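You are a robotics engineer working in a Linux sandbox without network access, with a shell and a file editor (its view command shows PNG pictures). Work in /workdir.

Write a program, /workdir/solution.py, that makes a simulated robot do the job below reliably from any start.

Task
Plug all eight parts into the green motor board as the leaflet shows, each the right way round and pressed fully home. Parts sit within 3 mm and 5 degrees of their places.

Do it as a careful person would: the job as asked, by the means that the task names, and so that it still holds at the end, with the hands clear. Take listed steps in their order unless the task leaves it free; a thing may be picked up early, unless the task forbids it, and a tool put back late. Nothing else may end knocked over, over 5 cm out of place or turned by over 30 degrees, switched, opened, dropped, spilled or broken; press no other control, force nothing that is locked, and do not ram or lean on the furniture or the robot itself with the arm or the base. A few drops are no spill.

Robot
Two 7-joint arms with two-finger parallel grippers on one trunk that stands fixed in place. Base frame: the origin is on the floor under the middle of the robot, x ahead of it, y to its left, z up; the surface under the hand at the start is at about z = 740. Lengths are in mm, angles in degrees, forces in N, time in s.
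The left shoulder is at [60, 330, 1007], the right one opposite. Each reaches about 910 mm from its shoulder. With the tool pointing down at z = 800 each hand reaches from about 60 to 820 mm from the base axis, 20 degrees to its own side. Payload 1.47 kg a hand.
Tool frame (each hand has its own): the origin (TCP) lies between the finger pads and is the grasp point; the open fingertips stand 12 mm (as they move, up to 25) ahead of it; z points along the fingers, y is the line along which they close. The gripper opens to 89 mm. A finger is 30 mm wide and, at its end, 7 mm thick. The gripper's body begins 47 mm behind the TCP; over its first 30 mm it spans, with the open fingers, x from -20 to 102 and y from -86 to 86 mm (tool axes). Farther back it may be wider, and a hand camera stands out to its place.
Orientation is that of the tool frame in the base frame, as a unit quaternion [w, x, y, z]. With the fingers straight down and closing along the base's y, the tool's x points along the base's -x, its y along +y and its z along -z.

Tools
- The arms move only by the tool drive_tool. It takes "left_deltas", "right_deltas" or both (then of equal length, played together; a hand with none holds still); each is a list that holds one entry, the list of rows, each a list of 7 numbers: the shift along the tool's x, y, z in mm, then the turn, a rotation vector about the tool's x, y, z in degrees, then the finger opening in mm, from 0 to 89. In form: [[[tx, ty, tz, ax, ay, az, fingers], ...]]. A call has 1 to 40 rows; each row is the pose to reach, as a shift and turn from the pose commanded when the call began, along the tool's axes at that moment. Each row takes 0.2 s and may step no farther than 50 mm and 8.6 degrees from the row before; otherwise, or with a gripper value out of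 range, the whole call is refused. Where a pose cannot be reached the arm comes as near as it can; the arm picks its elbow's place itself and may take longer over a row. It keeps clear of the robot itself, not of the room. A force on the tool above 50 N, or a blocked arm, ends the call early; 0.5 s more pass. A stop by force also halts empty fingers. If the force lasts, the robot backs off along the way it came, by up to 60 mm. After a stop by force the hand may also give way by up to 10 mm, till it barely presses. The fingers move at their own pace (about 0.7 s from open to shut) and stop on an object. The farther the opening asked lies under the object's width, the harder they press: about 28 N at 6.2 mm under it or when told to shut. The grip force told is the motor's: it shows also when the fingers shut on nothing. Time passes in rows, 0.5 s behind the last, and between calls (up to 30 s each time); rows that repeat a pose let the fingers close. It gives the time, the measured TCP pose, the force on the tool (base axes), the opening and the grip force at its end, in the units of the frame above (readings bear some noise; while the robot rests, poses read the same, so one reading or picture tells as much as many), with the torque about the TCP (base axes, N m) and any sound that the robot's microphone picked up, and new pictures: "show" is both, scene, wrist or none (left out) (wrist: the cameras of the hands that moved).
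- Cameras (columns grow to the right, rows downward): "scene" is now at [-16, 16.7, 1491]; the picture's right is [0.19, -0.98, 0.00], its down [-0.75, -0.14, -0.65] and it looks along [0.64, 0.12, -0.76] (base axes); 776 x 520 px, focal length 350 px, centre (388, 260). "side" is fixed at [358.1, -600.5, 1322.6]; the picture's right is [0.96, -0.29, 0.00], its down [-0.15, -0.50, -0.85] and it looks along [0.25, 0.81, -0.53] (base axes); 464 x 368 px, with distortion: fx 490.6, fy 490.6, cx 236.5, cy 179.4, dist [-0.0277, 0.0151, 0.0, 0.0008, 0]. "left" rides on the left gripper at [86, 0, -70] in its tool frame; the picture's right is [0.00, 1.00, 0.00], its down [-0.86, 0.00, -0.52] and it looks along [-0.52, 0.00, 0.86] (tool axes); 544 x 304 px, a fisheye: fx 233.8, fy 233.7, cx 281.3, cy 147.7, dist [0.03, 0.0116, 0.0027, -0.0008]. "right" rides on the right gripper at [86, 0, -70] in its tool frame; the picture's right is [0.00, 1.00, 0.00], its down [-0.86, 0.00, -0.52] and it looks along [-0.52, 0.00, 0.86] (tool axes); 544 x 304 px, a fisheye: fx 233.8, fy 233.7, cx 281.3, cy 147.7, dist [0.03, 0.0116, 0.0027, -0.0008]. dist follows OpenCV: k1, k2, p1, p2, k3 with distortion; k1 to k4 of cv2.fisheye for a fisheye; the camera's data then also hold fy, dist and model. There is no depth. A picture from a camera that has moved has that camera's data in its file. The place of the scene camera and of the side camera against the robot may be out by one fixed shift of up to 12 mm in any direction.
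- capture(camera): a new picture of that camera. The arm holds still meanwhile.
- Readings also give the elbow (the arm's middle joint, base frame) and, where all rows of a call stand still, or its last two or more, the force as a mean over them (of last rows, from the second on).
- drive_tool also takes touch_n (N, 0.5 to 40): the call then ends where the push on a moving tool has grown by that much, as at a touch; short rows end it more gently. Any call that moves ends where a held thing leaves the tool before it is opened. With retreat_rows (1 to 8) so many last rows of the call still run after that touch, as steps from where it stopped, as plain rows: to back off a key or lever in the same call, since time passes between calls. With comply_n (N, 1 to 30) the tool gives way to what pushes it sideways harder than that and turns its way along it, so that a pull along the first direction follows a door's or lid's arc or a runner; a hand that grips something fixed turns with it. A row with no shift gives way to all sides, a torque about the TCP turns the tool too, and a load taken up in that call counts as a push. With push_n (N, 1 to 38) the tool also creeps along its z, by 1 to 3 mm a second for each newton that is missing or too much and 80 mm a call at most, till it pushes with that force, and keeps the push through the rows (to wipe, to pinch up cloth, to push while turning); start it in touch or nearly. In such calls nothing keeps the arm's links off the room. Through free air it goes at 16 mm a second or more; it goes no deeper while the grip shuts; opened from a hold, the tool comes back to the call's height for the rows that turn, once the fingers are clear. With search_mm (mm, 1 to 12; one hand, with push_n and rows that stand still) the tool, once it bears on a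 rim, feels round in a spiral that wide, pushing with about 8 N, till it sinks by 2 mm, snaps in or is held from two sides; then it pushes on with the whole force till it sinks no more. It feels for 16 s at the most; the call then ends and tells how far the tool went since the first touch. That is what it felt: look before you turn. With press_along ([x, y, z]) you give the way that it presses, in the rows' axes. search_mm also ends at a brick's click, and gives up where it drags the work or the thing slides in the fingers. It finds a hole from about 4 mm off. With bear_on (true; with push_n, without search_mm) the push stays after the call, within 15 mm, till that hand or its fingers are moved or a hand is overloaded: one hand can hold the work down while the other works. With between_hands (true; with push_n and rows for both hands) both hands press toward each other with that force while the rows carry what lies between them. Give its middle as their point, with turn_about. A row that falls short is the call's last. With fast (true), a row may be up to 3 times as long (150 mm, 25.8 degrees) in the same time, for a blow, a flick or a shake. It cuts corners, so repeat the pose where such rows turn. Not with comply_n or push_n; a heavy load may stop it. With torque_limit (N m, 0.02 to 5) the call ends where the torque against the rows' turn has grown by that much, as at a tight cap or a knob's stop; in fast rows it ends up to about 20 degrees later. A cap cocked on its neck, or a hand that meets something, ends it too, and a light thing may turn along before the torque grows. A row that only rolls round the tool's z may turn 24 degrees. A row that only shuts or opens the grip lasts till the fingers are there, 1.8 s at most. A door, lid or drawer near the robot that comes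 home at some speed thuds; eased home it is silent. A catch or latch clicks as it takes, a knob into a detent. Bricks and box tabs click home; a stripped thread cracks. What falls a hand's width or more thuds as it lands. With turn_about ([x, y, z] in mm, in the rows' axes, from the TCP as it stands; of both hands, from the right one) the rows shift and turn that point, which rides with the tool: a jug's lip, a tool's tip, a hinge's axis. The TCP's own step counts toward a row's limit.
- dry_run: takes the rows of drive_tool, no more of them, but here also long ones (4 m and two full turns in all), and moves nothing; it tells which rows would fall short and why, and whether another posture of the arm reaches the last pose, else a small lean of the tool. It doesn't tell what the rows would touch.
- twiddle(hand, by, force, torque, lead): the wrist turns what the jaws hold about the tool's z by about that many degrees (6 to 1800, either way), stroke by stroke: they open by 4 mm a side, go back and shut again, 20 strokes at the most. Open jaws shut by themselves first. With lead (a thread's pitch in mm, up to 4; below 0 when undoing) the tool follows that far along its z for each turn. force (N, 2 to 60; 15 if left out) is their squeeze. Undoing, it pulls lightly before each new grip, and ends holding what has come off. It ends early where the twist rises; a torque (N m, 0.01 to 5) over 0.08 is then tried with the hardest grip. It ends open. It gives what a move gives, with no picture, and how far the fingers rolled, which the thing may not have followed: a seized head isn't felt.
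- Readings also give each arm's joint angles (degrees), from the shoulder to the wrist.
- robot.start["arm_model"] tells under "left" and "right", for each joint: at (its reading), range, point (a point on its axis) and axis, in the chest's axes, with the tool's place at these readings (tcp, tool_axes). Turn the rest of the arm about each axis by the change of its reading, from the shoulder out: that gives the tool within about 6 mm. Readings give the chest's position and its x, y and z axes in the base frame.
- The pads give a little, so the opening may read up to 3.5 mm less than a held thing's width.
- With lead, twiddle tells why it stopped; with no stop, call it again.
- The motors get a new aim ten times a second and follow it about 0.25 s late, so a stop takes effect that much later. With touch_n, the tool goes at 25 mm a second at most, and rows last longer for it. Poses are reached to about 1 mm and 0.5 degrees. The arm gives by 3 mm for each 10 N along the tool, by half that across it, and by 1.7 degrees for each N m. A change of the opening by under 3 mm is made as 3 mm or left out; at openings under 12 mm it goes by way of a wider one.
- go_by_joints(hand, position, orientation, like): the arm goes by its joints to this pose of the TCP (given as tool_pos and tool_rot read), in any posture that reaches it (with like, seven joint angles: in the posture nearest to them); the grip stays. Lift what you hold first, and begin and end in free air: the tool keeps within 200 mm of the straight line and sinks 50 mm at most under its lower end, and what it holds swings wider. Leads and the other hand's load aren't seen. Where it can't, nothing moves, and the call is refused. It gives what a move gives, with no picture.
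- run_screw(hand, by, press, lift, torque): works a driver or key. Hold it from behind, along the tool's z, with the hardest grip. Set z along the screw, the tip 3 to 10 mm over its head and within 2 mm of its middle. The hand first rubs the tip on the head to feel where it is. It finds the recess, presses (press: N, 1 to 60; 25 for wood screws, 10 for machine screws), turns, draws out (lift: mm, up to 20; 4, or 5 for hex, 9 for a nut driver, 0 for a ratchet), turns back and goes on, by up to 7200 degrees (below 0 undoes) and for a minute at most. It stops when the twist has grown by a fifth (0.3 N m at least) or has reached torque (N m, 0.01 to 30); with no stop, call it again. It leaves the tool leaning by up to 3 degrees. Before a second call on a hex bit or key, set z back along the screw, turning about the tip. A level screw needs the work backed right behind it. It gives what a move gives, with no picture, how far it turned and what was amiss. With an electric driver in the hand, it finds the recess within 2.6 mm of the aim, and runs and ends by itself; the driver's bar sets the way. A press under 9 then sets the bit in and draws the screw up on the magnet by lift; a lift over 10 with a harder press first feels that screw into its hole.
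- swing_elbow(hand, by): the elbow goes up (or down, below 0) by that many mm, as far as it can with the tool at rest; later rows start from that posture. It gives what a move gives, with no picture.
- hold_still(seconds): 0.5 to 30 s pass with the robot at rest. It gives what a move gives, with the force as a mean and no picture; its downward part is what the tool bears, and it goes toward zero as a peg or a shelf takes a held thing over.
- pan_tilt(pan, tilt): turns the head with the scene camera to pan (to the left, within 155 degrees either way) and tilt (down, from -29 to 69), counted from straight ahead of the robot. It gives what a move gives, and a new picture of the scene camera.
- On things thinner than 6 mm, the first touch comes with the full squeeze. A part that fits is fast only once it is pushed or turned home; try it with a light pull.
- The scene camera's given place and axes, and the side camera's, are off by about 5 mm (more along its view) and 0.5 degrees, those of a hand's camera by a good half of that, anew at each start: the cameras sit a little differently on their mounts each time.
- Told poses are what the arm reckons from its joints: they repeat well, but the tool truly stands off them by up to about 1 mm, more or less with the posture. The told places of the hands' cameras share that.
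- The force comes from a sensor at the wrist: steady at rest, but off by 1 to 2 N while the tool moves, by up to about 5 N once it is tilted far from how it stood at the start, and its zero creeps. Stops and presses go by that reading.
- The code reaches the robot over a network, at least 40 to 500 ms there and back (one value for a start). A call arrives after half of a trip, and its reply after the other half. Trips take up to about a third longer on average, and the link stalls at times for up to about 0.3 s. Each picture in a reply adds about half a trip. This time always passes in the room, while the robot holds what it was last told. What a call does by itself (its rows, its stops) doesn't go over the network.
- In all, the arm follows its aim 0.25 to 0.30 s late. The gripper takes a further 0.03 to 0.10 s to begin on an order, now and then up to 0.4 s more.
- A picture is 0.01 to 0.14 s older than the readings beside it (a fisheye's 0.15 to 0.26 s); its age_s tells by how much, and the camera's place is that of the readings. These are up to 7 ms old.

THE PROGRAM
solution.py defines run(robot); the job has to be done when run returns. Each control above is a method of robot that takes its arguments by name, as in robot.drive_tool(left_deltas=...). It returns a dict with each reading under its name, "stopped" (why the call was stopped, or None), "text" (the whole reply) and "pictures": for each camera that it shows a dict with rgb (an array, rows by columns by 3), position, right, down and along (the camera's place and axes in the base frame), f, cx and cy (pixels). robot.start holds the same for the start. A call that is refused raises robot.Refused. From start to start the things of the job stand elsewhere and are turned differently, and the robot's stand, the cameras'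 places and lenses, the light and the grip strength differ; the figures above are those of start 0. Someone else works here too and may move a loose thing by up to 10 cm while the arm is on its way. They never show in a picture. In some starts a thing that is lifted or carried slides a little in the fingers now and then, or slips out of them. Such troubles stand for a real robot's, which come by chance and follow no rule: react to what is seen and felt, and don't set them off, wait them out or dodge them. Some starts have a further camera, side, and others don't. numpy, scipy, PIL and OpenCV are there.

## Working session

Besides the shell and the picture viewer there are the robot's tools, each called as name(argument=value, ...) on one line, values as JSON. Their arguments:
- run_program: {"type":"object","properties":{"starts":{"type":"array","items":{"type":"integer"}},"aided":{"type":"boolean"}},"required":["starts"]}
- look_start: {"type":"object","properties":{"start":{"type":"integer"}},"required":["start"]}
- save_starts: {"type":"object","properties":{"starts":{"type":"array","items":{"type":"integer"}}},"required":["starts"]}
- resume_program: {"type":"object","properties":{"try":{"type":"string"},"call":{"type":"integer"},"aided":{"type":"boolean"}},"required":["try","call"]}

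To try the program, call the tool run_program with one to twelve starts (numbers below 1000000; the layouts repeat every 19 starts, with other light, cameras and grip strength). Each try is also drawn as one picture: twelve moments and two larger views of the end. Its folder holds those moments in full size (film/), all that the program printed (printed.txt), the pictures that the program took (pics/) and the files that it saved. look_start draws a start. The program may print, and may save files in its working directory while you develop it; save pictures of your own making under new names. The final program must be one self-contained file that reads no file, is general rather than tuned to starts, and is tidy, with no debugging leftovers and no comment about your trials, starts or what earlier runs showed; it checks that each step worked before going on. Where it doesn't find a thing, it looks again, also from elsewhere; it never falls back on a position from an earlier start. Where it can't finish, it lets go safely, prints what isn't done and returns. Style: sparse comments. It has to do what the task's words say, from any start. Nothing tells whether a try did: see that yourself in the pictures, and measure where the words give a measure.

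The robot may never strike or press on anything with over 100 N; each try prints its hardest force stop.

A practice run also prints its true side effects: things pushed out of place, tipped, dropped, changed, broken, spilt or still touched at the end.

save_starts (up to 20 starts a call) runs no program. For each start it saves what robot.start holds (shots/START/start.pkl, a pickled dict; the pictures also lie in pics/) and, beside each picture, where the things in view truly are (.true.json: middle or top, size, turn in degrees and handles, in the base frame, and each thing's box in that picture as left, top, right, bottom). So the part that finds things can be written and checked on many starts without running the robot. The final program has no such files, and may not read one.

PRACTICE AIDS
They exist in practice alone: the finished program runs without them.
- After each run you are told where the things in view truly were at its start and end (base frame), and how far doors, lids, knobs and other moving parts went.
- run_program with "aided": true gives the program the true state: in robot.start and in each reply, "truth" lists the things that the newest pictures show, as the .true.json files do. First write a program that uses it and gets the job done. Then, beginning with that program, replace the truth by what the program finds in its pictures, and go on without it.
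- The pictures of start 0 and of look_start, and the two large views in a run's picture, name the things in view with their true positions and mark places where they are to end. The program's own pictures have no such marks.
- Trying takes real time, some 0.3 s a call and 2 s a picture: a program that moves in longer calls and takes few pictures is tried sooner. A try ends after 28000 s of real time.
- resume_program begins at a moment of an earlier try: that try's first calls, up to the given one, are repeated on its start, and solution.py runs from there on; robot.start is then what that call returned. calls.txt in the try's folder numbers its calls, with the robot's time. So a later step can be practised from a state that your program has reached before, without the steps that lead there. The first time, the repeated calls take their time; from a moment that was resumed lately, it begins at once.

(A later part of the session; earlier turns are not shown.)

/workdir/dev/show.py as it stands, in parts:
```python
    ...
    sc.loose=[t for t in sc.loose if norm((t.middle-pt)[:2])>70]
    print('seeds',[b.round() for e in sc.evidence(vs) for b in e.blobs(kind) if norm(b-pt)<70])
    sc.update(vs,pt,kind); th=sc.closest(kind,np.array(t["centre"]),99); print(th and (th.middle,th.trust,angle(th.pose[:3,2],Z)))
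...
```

View /workdir/v/a.png

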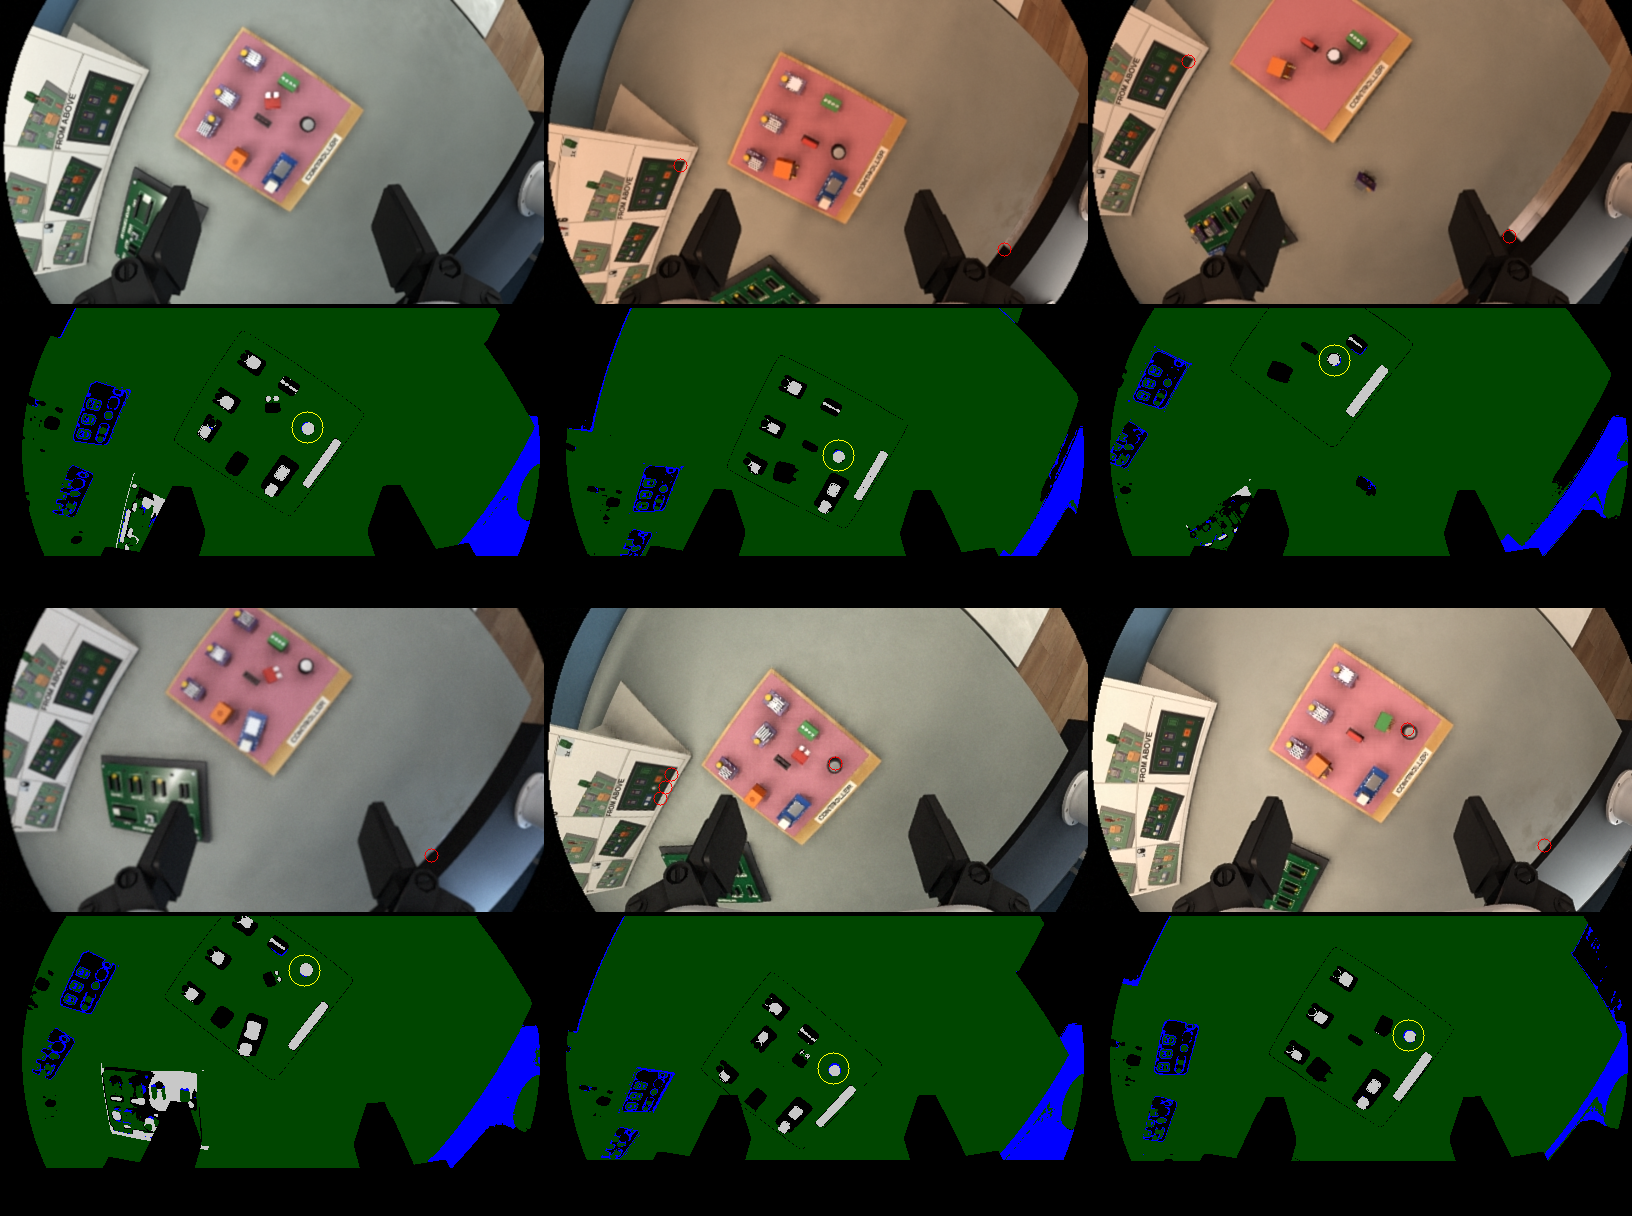

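```bash
cd /workdir; export OMP_NUM_THREADS=1 OPENBLAS_NUM_THREADS=1; sed -i 's/e.blobs(kind)/e.blobs(kind,REGION)/' dev/show.py; python3 dev/show.py 038_start107,12,knob 038_start107,22,knob 038_start107,39,knob 038_start107,44,knob 037_start107,13,knob
```

```text
{'name': 'speed knob', 'centre': [420.0, -32.0, 748.0], 'size': [18.0, 18.0, 17.0], 'yaw': 176.0, 'tilt': 0, 'foot_top_z': [740.0, 757.0]} [416.83 -34.02 763.93]
seeds [array([430., -28., 760.]), array([413., -43., 760.])]
None
{'name': 'speed knob', 'centre': [420.0, -32.0, 748.0], 'size': [18.0, 18.0, 17.0], 'yaw': 176.0, 'tilt': 0, 'foot_top_z': [740.0, 757.0]} [423.49 -23.01 761.78]
seeds [array([430., -26., 760.]), array([487., -27., 760.]), array([413., -42., 760.])]
None
{'name': 'speed knob', 'centre': [420.0, -32.0, 748.0], 'size': [18.0, 18.0, 17.0], 'yaw': 176.0, 'tilt': 0, 'foot_top_z': [740.0, 757.0]} [418.99 -32.9  757.74]
seeds [array([431., -27., 760.]), array([487., -25., 760.]), array([412., -43., 760.])]
(array([420.28, -32.53, 748.75]), np.float64(0.6785186772452635), np.float64(0.05510789019787746))
{'name': 'speed knob', 'centre': [419.0, -30.0, 748.0], 'size': [18.0, 18.0, 17.0], 'yaw': -106.0, 'tilt': 0, 'foot_top_z': [740.0, 757.0]} [416.55 -32.46 763.74]
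seeds [array([429., -25., 760.]), array([411., -40., 760.])]
(array([419.42, -30.  , 748.15]), np.float64(0.7151571186267303), np.float64(0.16774946143295882))
{'name': 'speed knob', 'centre': [420.0, -32.0, 748.0], 'size': [18.0, 18.0, 17.0], 'yaw': 174.0, 'tilt': 0, 'foot_top_z': [740.0, 757.0]} [415.62 -33.13 761.94]
seeds [array([430., -27., 760.]), array([412., -43., 760.])]
(array([419.98, -32.68, 748.47]), np.float64(0.5894026886190398), np.float64(0.06492040281015544))
```

View /workdir/v/a.png

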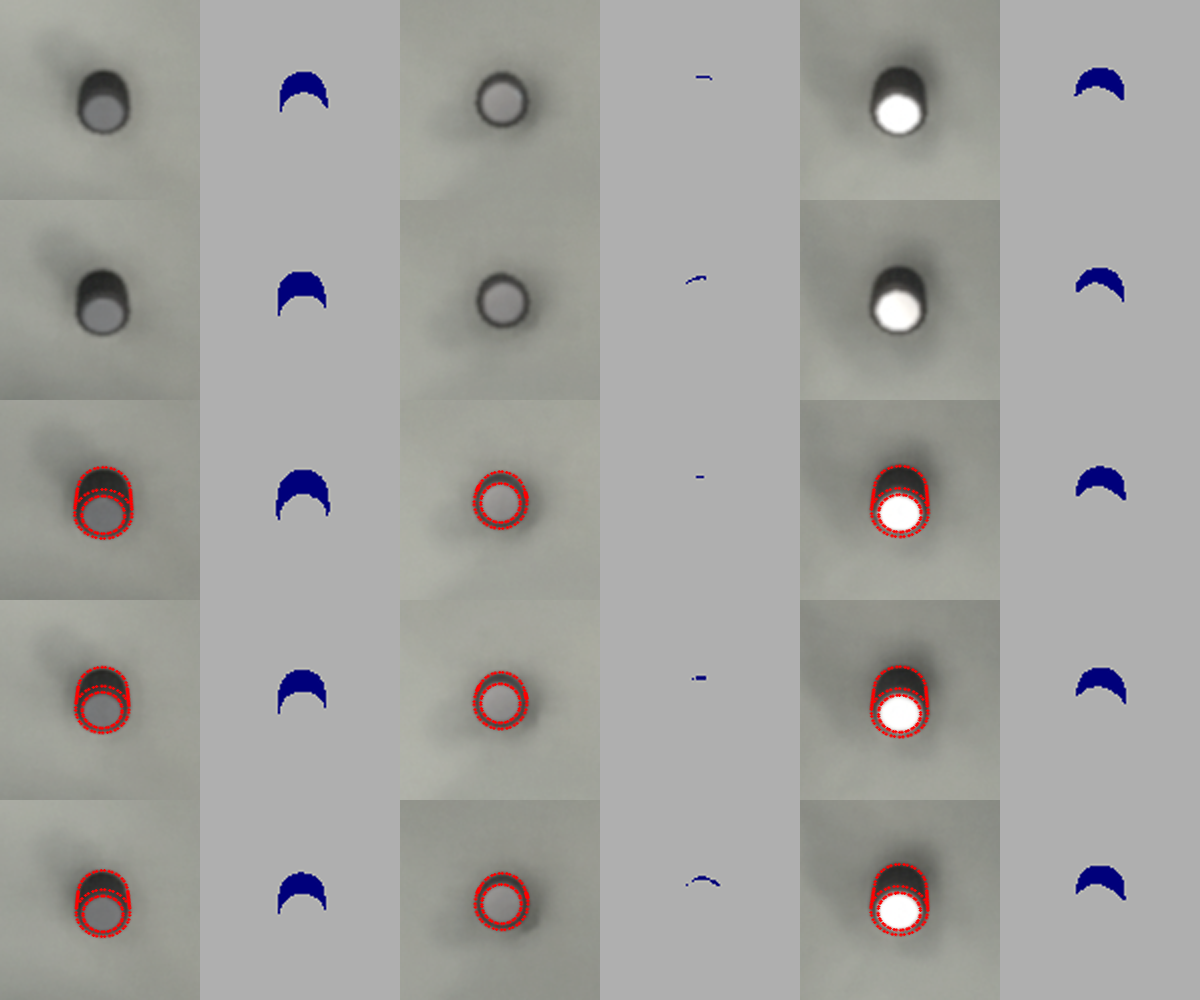

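```bash
cd /workdir; ls; ls dev src; wc -l src/*.py; ls runs 2>/dev/null | tail -20
```

```text
__pycache__
dev
pics
runs
shots
solution.py
src
start0
v
dev:
b17.pkl
base.py
bb2.py
bundle_board.py
cal.py
cals.pkl
cam.py
ctx.py
debug.py
e1.py
e10.py
e11.py
e2.py
e3.py
e4.py
e5.py
e6.py
e7.py
e8.py
e9.py
far.py
final.py
fit_board.py
fit_parts.py
flip.py
flip2.py
fp.npy
kin.py
lib.py
mk.sh
mont.py
posture.py
reg.py
regm.py
release.py
scene0.pkl
scene13.pkl
scene14.pkl
scene15.pkl
scene16.pkl
scene6.pkl
scene7.pkl
scene8.pkl
shapefit.py
show.py
slips.py
sub.py
t.py
t2.py
t3.py
t4.py
t5.py
trace.py
x_base.py
x_knob.py
x_press.py
x_rough.py
x_slip.py
x_wig.py

src:
00_head.py
10_solid.py
15_models.py
20_view.py
30_track.py
32_calibrate.py
35_search.py
40_scene.py
45_reach.py
50_arm.py
55_grips.py
60_job.py
  101 src/00_head.py
  102 src/10_solid.py
  132 src/15_models.py
  172 src/20_view.py
   42 src/30_track.py
   25 src/32_calibrate.py
  161 src/35_search.py
  207 src/40_scene.py
   66 src/45_reach.py
  172 src/50_arm.py
  128 src/55_grips.py
  546 src/60_job.py
 1854 total
034_start83
034_start84
034_start85
034_start88
034_start94
035_start78
036_start100
036_start101
036_start102
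036_start103
036_start104
036_start105
036_start106
036_start107
036_start108
036_start109
036_start110
036_start111
037_start107
038_start107
```

```bash
cd /workdir; cat src/35_search.py; cat src/20_view.py
```

```text
# ---------------------------------------------------------------- finding things

REGION = box(570, 90, 740, 940, 0, 1000)


def find_slabs(view, slabs):
    """The likeliest poses of a slab that lies on a wider one, but for a half turn."""
    cell, yaws, scores, foot = 3., range(0, 180, 2), 0, TABLE - slabs[0].z0
    grid = np.dstack(np.meshgrid(*(np.arange(a, b, cell) for a, b in zip(REGION.lo[:2], REGION.hi[:2])), [foot]))
    patch = np.dstack([*(np.indices((91, 91))[::-1] - 45) * cell, np.zeros((91, 91))])
    wide, top = (np.float32([(np.abs(apply(turn(Z, -a), patch)) < (s.hi - s.lo) / 2).all(-1) for a in yaws])
                 for s in slabs)
    for slab, shapes in zip(slabs, (wide - top, top)):
        uv = view.pixels(grid + slab.z1 * Z)
        votes = sample(np.float32(view.masks[slab.colour] & view.clear), uv) * view.shows(uv)
        shares = np.array([cv2.filter2D(votes, -1, s / s.sum(), borderType=cv2.BORDER_CONSTANT) for s in shapes])
        scores = scores + np.log(np.abs(shares) + .02)
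    for _ in range(3):
        k, i, j = np.unravel_index(scores.argmax(), scores.shape)
        if scores[k, i, j] > -3.5:
            yield pose(grid[i, j]) @ turn(Z, yaws[k])
        scores[:, norm(grid - grid[i, j]) < 100] = -np.inf


class Thing:
    def __init__(self, kind, T, trust=1.):
        self.kind, self.pose, self.trust = kind, T, trust

    @property
    def middle(self):
        return apply(self.pose, self.kind.middle)

    @property
    def solid(self):
        return self.kind.prisms, self.pose

    @property
    def lowest(self):
        return apply(self.pose, self.kind.cloud)[:, 2].min()

    def distance(self, point):
        return min(p.outside(apply(inv(self.pose), point)) for p in self.kind.prisms)


class Evidence:
    """For each pixel and colour, how much it speaks for a thing that the scene doesn't account for."""
    PAD = 130

    def __init__(self, view, slabs, solids):
        self.view, self.ink = view, {name: i for i, name in enumerate(view.masks, 1)}
        self.known, self.layers = np.zeros_like(view.clear), {}
        labels = np.full(view.clear.shape, self.ink['grey'], np.uint8)
        for slab, T in slabs:
            for z in (slab.z0, slab.z1):
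                p = apply(inv(T), view.on_level(T[2, 3] + z))[..., :2]
                labels[((p > slab.lo[:2]) & (p < slab.hi[:2])).all(-1)] = self.ink[slab.colour]
        self.expect(labels)
        self.account(solids)

    def expect(self, labels):
        for name, i in self.ink.items():
            self.known |= (cv2.dilate(np.uint8(labels == i), np.ones((3, 3))) > 0) & self.view.masks[name]
        self.layers = {}

    def account(self, solids):
        labels = np.zeros(self.known.shape, np.uint8)
        for prisms, T in sorted(solids, key=lambda s: s[1][2, 3]):
            self.view.paint(labels, [p for p in prisms if not p.thin], T, self.ink)
        self.expect(labels)

    def gains(self, kind):
        if kind not in self.layers:
            masks, clear = self.view.masks, self.view.clear
            layers = [np.where(masks[kind.colours[0]], .6, .9 * masks[c] - .3) if c == 'pin' else
                      1.3 * masks[c] - .3 - self.known for c in kind.colours]
            layers = np.float32(np.dstack(layers + [0 * clear] * (4 - len(layers))) * clear[..., None])
            self.layers[kind] = cv2.copyMakeBorder(layers, *[self.PAD] * 4, cv2.BORDER_CONSTANT)
        return self.layers[kind]

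    def match(self, kind, T, reach=0):
        """Gain and area (in mm2) of a thing at T, shifted in the picture by reach at most, and its bearing."""
        view, middle = self.view, apply(T, kind.middle)
        uv, scale = view.pixels(middle), norm(middle - view.eye[:3, 3]) / view.data['f']
        half, reach = int(kind.radius / scale * 1.3) + 2, int(reach / scale)
        if not view.shows(uv, -10) or half + reach > self.PAD - 12:
            return 0., 0., view.rays(uv)
        corner = np.int32(uv) - half
        drawn = np.zeros((2 * half, 2 * half, 4), np.float32)
        view.paint(drawn, kind.prisms, T, dict(zip(kind.colours, np.eye(4).tolist())), corner)
        (a, b), (c, d) = corner + self.PAD - reach, corner + self.PAD + 2 * half + reach
        window = self.gains(kind)[b:d, a:c]
        if reach:
            _, gain, _, at = cv2.minMaxLoc(cv2.matchTemplate(window, drawn, cv2.TM_CCORR))
            return gain * scale ** 2, 0., view.rays(uv + at - reach)
        return np.vdot(window, drawn) * scale ** 2, drawn[window != 0].sum() * scale ** 2, view.rays(uv)

    def patches(self, colour, longest):
        """Where the colour shows unaccounted for, in patches that are no longer than so many pixels."""
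        mask = np.uint8(self.view.masks[colour] & ~self.known & self.view.clear)
        mask = cv2.morphologyEx(mask, cv2.MORPH_OPEN, np.ones((2, 2)))
        _, labels, stats, _ = cv2.connectedComponentsWithStats(mask)
        return np.float32(mask * (norm(stats[:, 2:4]) < longest)[labels])

    def blobs(self, kind, region, z=TABLE + 20):
        """Points on the level z where the kind's own colour shows, in patches of about its size."""
        view = self.view
        points, size = view.on_level(z), kind.radius * view.data['f'] / (view.eye[2, 3] - z)
        mask = self.patches(kind.colours[0], 4.5 * size if view.far else np.inf)
        if view.far and kind is KNOB:
            # From high above, little more than its cap shows.
            mask = np.maximum(mask, self.patches('grey', 3 * size))
        weight = cv2.GaussianBlur(mask, (0, 0), .375 * size) - cv2.GaussianBlur(mask, (0, 0), 1.5 * size)
        weight[region.outside(points) > 0] = 0
        found = []
        while len(found) < 20 and weight.max() > .07:
            at = np.unravel_index(weight.argmax(), weight.shape)
            found.append(points[at])
            weight[norm(points - points[at]) < kind.radius * 1.5 + 4] = 0
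        return found


def likeness(kind, evidence, T):
    """The summed gain, and its share of the most that it could be."""
    gain, area = np.sum([e.match(kind, T)[:2] for e in evidence], 0)
    return gain, gain / max(area, 60)


def recognise(kind, evidence, seed, level, others):
    """The likeliest thing of this kind near seed; level(point) gives the height of what it may lie on."""
    def refined(T, tilt):
        fit = fit_part(kind, [e.view for e in evidence], T, (4, 4, 4, tilt, tilt, 10), others, spans=(6, 4, 3, 2, 1.5))
        gain, share = likeness(kind, evidence, fit.pose)
        thing = Thing(kind, fit.pose, share * (.5 + fit.support))
        likely = np.interp(thing.lowest - level(thing.middle), (-7, -3, 3, 7), (.5, 1, 1, .9))
        even = np.ptp([level(p) for p in apply(fit.pose, kind.prisms[0].corners[::1 + 4 * (kind is KNOB)])]) < 1
        return gain * (.5 + fit.support) * likely * (1.2 if tilt < 1 and even else 1), thing

    tried = []
    for rest in kind.rests:
        guesses = []
        for yaw in range(0, (1, 360, 180)[kind.order] if abs(rest[2, 2]) > .99 else 360, 15):
            T = shift(*seed[:2], level(seed)) @ turn(Z, yaw) @ rest
            A, b, total = np.diag([1e-3, 1e-3, .02]), np.zeros(3), 0
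            for e in evidence:
                gain, _, ray = e.match(kind, T, max(9, kind.radius / 2))
                across = (np.eye(3) - np.outer(ray, ray)) * (gain > 0)
                A, b, total = A + across, b + across @ (e.view.eye[:3, 3] - apply(T, kind.middle)), total + gain
            T = pose(np.linalg.solve(A, b)) @ T
            guesses.append((total + likeness(kind, evidence, T)[0], T))
        peaks = [g for i, g in enumerate(guesses) if g[0] >= max(guesses[i - 1][0], guesses[(i + 1) % len(guesses)][0])]
        tried += sorted(peaks, key=first, reverse=True)[:3]
    results = [refined(T, tilt) for total, T in sorted(tried, key=first, reverse=True)[:8] if total > 100
               for tilt in (.1, 10)]
    if results and len(evidence) > 1:
        best = max(results, key=first)[1]
        results += [refined(best.pose @ pose(kind.middle) @ turn(axis, degrees) @ pose(-kind.middle), tilt)
                    for axis in (X, Y, Z) for degrees in (-90, -9, 9, 90, 180)
                    for tilt in (10, .1)[:1 + (abs(degrees) > 45)]]
    return max(results, key=first, default=(0, None))[1]

# ---------------------------------------------------------------- pictures

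CAMERA = pose((86, 0, -70), [[0, -.8562, -.5166], [1, 0, 0], [0, -.5166, .8562]])


class Camera:
    """A hand camera's correction: mount shift and turn, focal scale (%), centre shift."""
    USUAL = np.array([0, 0, 0, 0, -.1, 0, .2, -.7, -.2])
    SPREAD = np.array([4, 4, 6, .1, .1, .15, .05, .2, .2])

    def __init__(self, error=USUAL):
        self.white = np.array([1.02, 1.03, .95])
        self.correct(error)

    def correct(self, error):
        self.error, self.mount = error, CAMERA @ step(error[:6])


# hue range, then saturation range, with the table's colour taken as grey
COLOURS = {'red': (-7, 10, .52, 1), 'orange': (11, 32, .47, 1), 'yellow': (36, 62, .5, 1),
           'green': (95, 140, .28, .64), 'board': (131, 165, .28, 1), 'blue': (205, 242, .22, 1),
           'purple': (250, 328, .1, 1), 'foam': (-26, 20, .24, .54), 'wood': (15, 50, .24, .7),
           'grey': (0, 360, 0, .2)}


class View:
    """A hand camera's picture, with the tool's pose and opening when it was taken."""

    def __init__(self, picture, tool, opening, camera):
        self.data, self.tool, self.opening, self.camera = picture, tool, opening, camera
        self.rgb = np.ascontiguousarray(picture['rgb'])
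        self.soft = cv2.GaussianBlur(self.rgb.astype(np.float32), (0, 0), .6)
        self.far = self.eye[2, 3] > TABLE + 215

    @property
    def eye(self):
        return self.tool @ self.camera.mount

    def masks(self):
        hue, sat, value = cv2.split(cv2.cvtColor((self.soft / self.camera.white).astype(np.float32), cv2.COLOR_RGB2HSV))
        value /= np.median(value[(sat < .15) & (value > 50)])
        masks = {name: ((hue - a) % 360 <= b - a) & (sat >= s0) & (sat <= s1) & (value > .2)
                 for name, (a, b, s0, s1) in COLOURS.items()}
        masks['black'] = (value < .62) & (sat < .35) & ~masks['board'] & ~masks['green'] | (value < .22)
        masks['board'] &= (hue > 135) | (value < .6)
        masks['grey'] &= (value > .3) & ~masks['purple']
        masks['foam'] &= ((value > .4) | (sat > .35)) & ~masks['orange']
        masks['black'] &= ~masks['foam'] & ~(masks['purple'] & (sat > .2))
        detail = norm(self.soft - cv2.GaussianBlur(self.soft, (0, 0), 1.6)) / norm(self.soft + 20)
        gold = self.soft[..., 1] / self.camera.white[1] > 1.08 * self.soft[..., 2] / self.camera.white[2]
        bodies = cv2.morphologyEx(np.uint8(masks['orange'] | masks['green']), cv2.MORPH_OPEN, np.ones((7, 7)))
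        halo = cv2.dilate(bodies, np.ones((3, 3))) > 0
        masks['pin'] = gold & (cv2.blur(detail, (3, 3)) > .015) & (hue < 65) & ~halo
        return masks

    def clear(self):
        """Where the picture shows more than the gripper and the lens's rim."""
        rows, columns = np.indices(self.rgb.shape[:2])
        blind = np.uint8(~self.shows(np.dstack([columns, rows]), 1))
        self.paint(blind, fingers(self.opening), self.tool, 1)
        blind[round(self.pixels(apply(self.tool, (17, 0, tip_reach(self.opening) - 36)))[1]):] = 1
        return cv2.dilate(blind, np.ones((5, 5))) == 0

    def bearings(self):
        return self.rays(np.dstack(np.indices(self.rgb.shape[:2])[::-1]))

    def on_level(self, z):
        """Where each pixel's ray meets that level."""
        eye = self.eye[:3, 3]
        return eye + self.bearings * ((z - eye[2]) / np.minimum(self.bearings[..., 2:], -1e-3))

    def paint(self, canvas, prisms, T, ink, corner=(0, 0)):
        """Draws the prisms from far to near; ink may be a dict by colour."""
        back = inv(self.eye) @ T
        eye = inv(back)[:3, 3]
        for p in sorted(prisms, key=lambda p: -abs((p.z0 + p.z1) / 2 - eye[2])):
            uv = self.project(apply(back, p.corners)) - corner
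            cv2.fillConvexPoly(canvas, cv2.convexHull(np.int32(uv * 16 + .5)),
                               ink[p.colour] if isinstance(ink, dict) else ink, cv2.LINE_8, 4)

    def lens(self, error=None):
        e, d = self.camera.error if error is None else error, self.data
        return np.array([d['f'], d['fy']]) * (1 + e[6] / 100), np.array([d['cx'], d['cy']]) + e[7:9]

    def bend(self, t):
        k, s = self.data['dist'], t * t
        return t * (1 + s * (k[0] + s * (k[1] + s * (k[2] + s * k[3]))))

    def project(self, p, error=None):
        """Pixels of points given in the camera's frame."""
        f, centre = self.lens(error)
        r = np.hypot(p[..., 0], p[..., 1]) + 1e-9
        return centre + f * p[..., :2] * (self.bend(np.arctan2(r, p[..., 2])) / r)[..., None]

    def pixels(self, points):
        return self.project(apply(inv(self.eye), points))

    def rays(self, pixels):
        f, centre = self.lens()
        m = (np.asarray(pixels, float) - centre) / f
        t = r = norm(m)
        for _ in range(6):
            t = t - (self.bend(t) - r) / 1.1
        d = np.concatenate([unit(m) * np.sin(t)[..., None], np.cos(t)[..., None]], -1)
        return d @ self.eye[:3, :3].T

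    def shows(self, uv, border=5):
        h, w = self.rgb.shape[:2]
        return ((uv[..., 1] > border) & (uv[..., 1] < h - 1 - border) & (uv[..., 0] < w - 1 - border)
                & (norm(uv - self.lens()[1]) < 262 - border))


def sample(image, uv, how=cv2.INTER_LINEAR):
    uv = uv.astype(np.float32)
    return cv2.remap(image, uv[..., 0], uv[..., 1], how, borderMode=cv2.BORDER_REPLICATE)


def find_marks(view, T, at, along, span, lines=False):
    """Searches across modelled edges (or bright lines) of a thing at T in the camera's frame.

    Gives the points found, their pixels, the normals there and their contrast.
    """
    uv = view.project(apply(T, at))
    tangent = unit(view.project(apply(T, at + .2 * along)) - uv)
    normal = np.c_[-tangent[:, 1], tangent[:, 0]]
    if not len(at):
        return at, uv, normal, np.zeros(0)
    reach = 7 if lines else 2
    s = np.arange(-round(span * 3) - reach - 1, round(span * 3) + reach + 2) / 3
    grid = uv[:, None] + normal[:, None] * s[:, None]
    profile = sum(sample(view.soft, grid + tangent[:, None] * k, cv2.INTER_CUBIC) for k in (-1, 0, 1)) / 3
    before, here, after = profile[:, :-2 * reach], profile[:, reach:-reach], profile[:, 2 * reach:]
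    if lines:
        response = (here - (before + after) / 2)[..., ::2].mean(2)
        strength = np.minimum(here - before, here - after)[..., ::2].mean(2)
        strength = np.where(strength > .55 * response, strength, 0)
    else:
        response = strength = norm(after - before)
    s = s[reach + 1:-reach - 1]
    left, mid, right = response[:, :-2], response[:, 1:-1], response[:, 2:]
    peaks = np.where((mid >= left) & (mid > right), strength[:, 1:-1], 0)
    j = (np.maximum(peaks, 0) ** .5 * np.exp(-(s / span) ** 2)).argmax(1)
    i = np.arange(len(j))
    offset = s[j] + np.clip((left - right)[i, j] / np.minimum((left - 2 * mid + right)[i, j], -1e-6), -1, 1) / 6
    return at, uv + normal * offset[:, None], normal, peaks[i, j] * view.shows(uv)


def settle(x, spread, misses, scale, start=None, noise=.3):
    """One robust Gauss-Newton step; x is held toward start by spread."""
    r = misses(x)
    J = np.stack([(misses(x + 1e-3 * e) - r) * 1e3 for e in np.eye(len(x))], 1)
    prior, pull = np.diag(np.asarray(spread, float) ** -2), x - (0 if start is None else start)
    d = np.zeros(len(x))
    for _ in range(6):
        w = 1 / (1 + ((r + J @ d) / scale) ** 2) ** 2 / noise ** 2
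        H = J.T @ (J * w[:, None]) + prior
        d = -np.linalg.solve(H, J.T @ (w * r) + prior @ pull)
    return x + d


def miss(view, T, marks, error=None):
    at, uv, normal = marks[:3]
    return ((view.project(apply(T, at), error) - uv) * normal).sum(1)


def strong(marks, least):
    return tuple(m[marks[3] > least] for m in marks)
```

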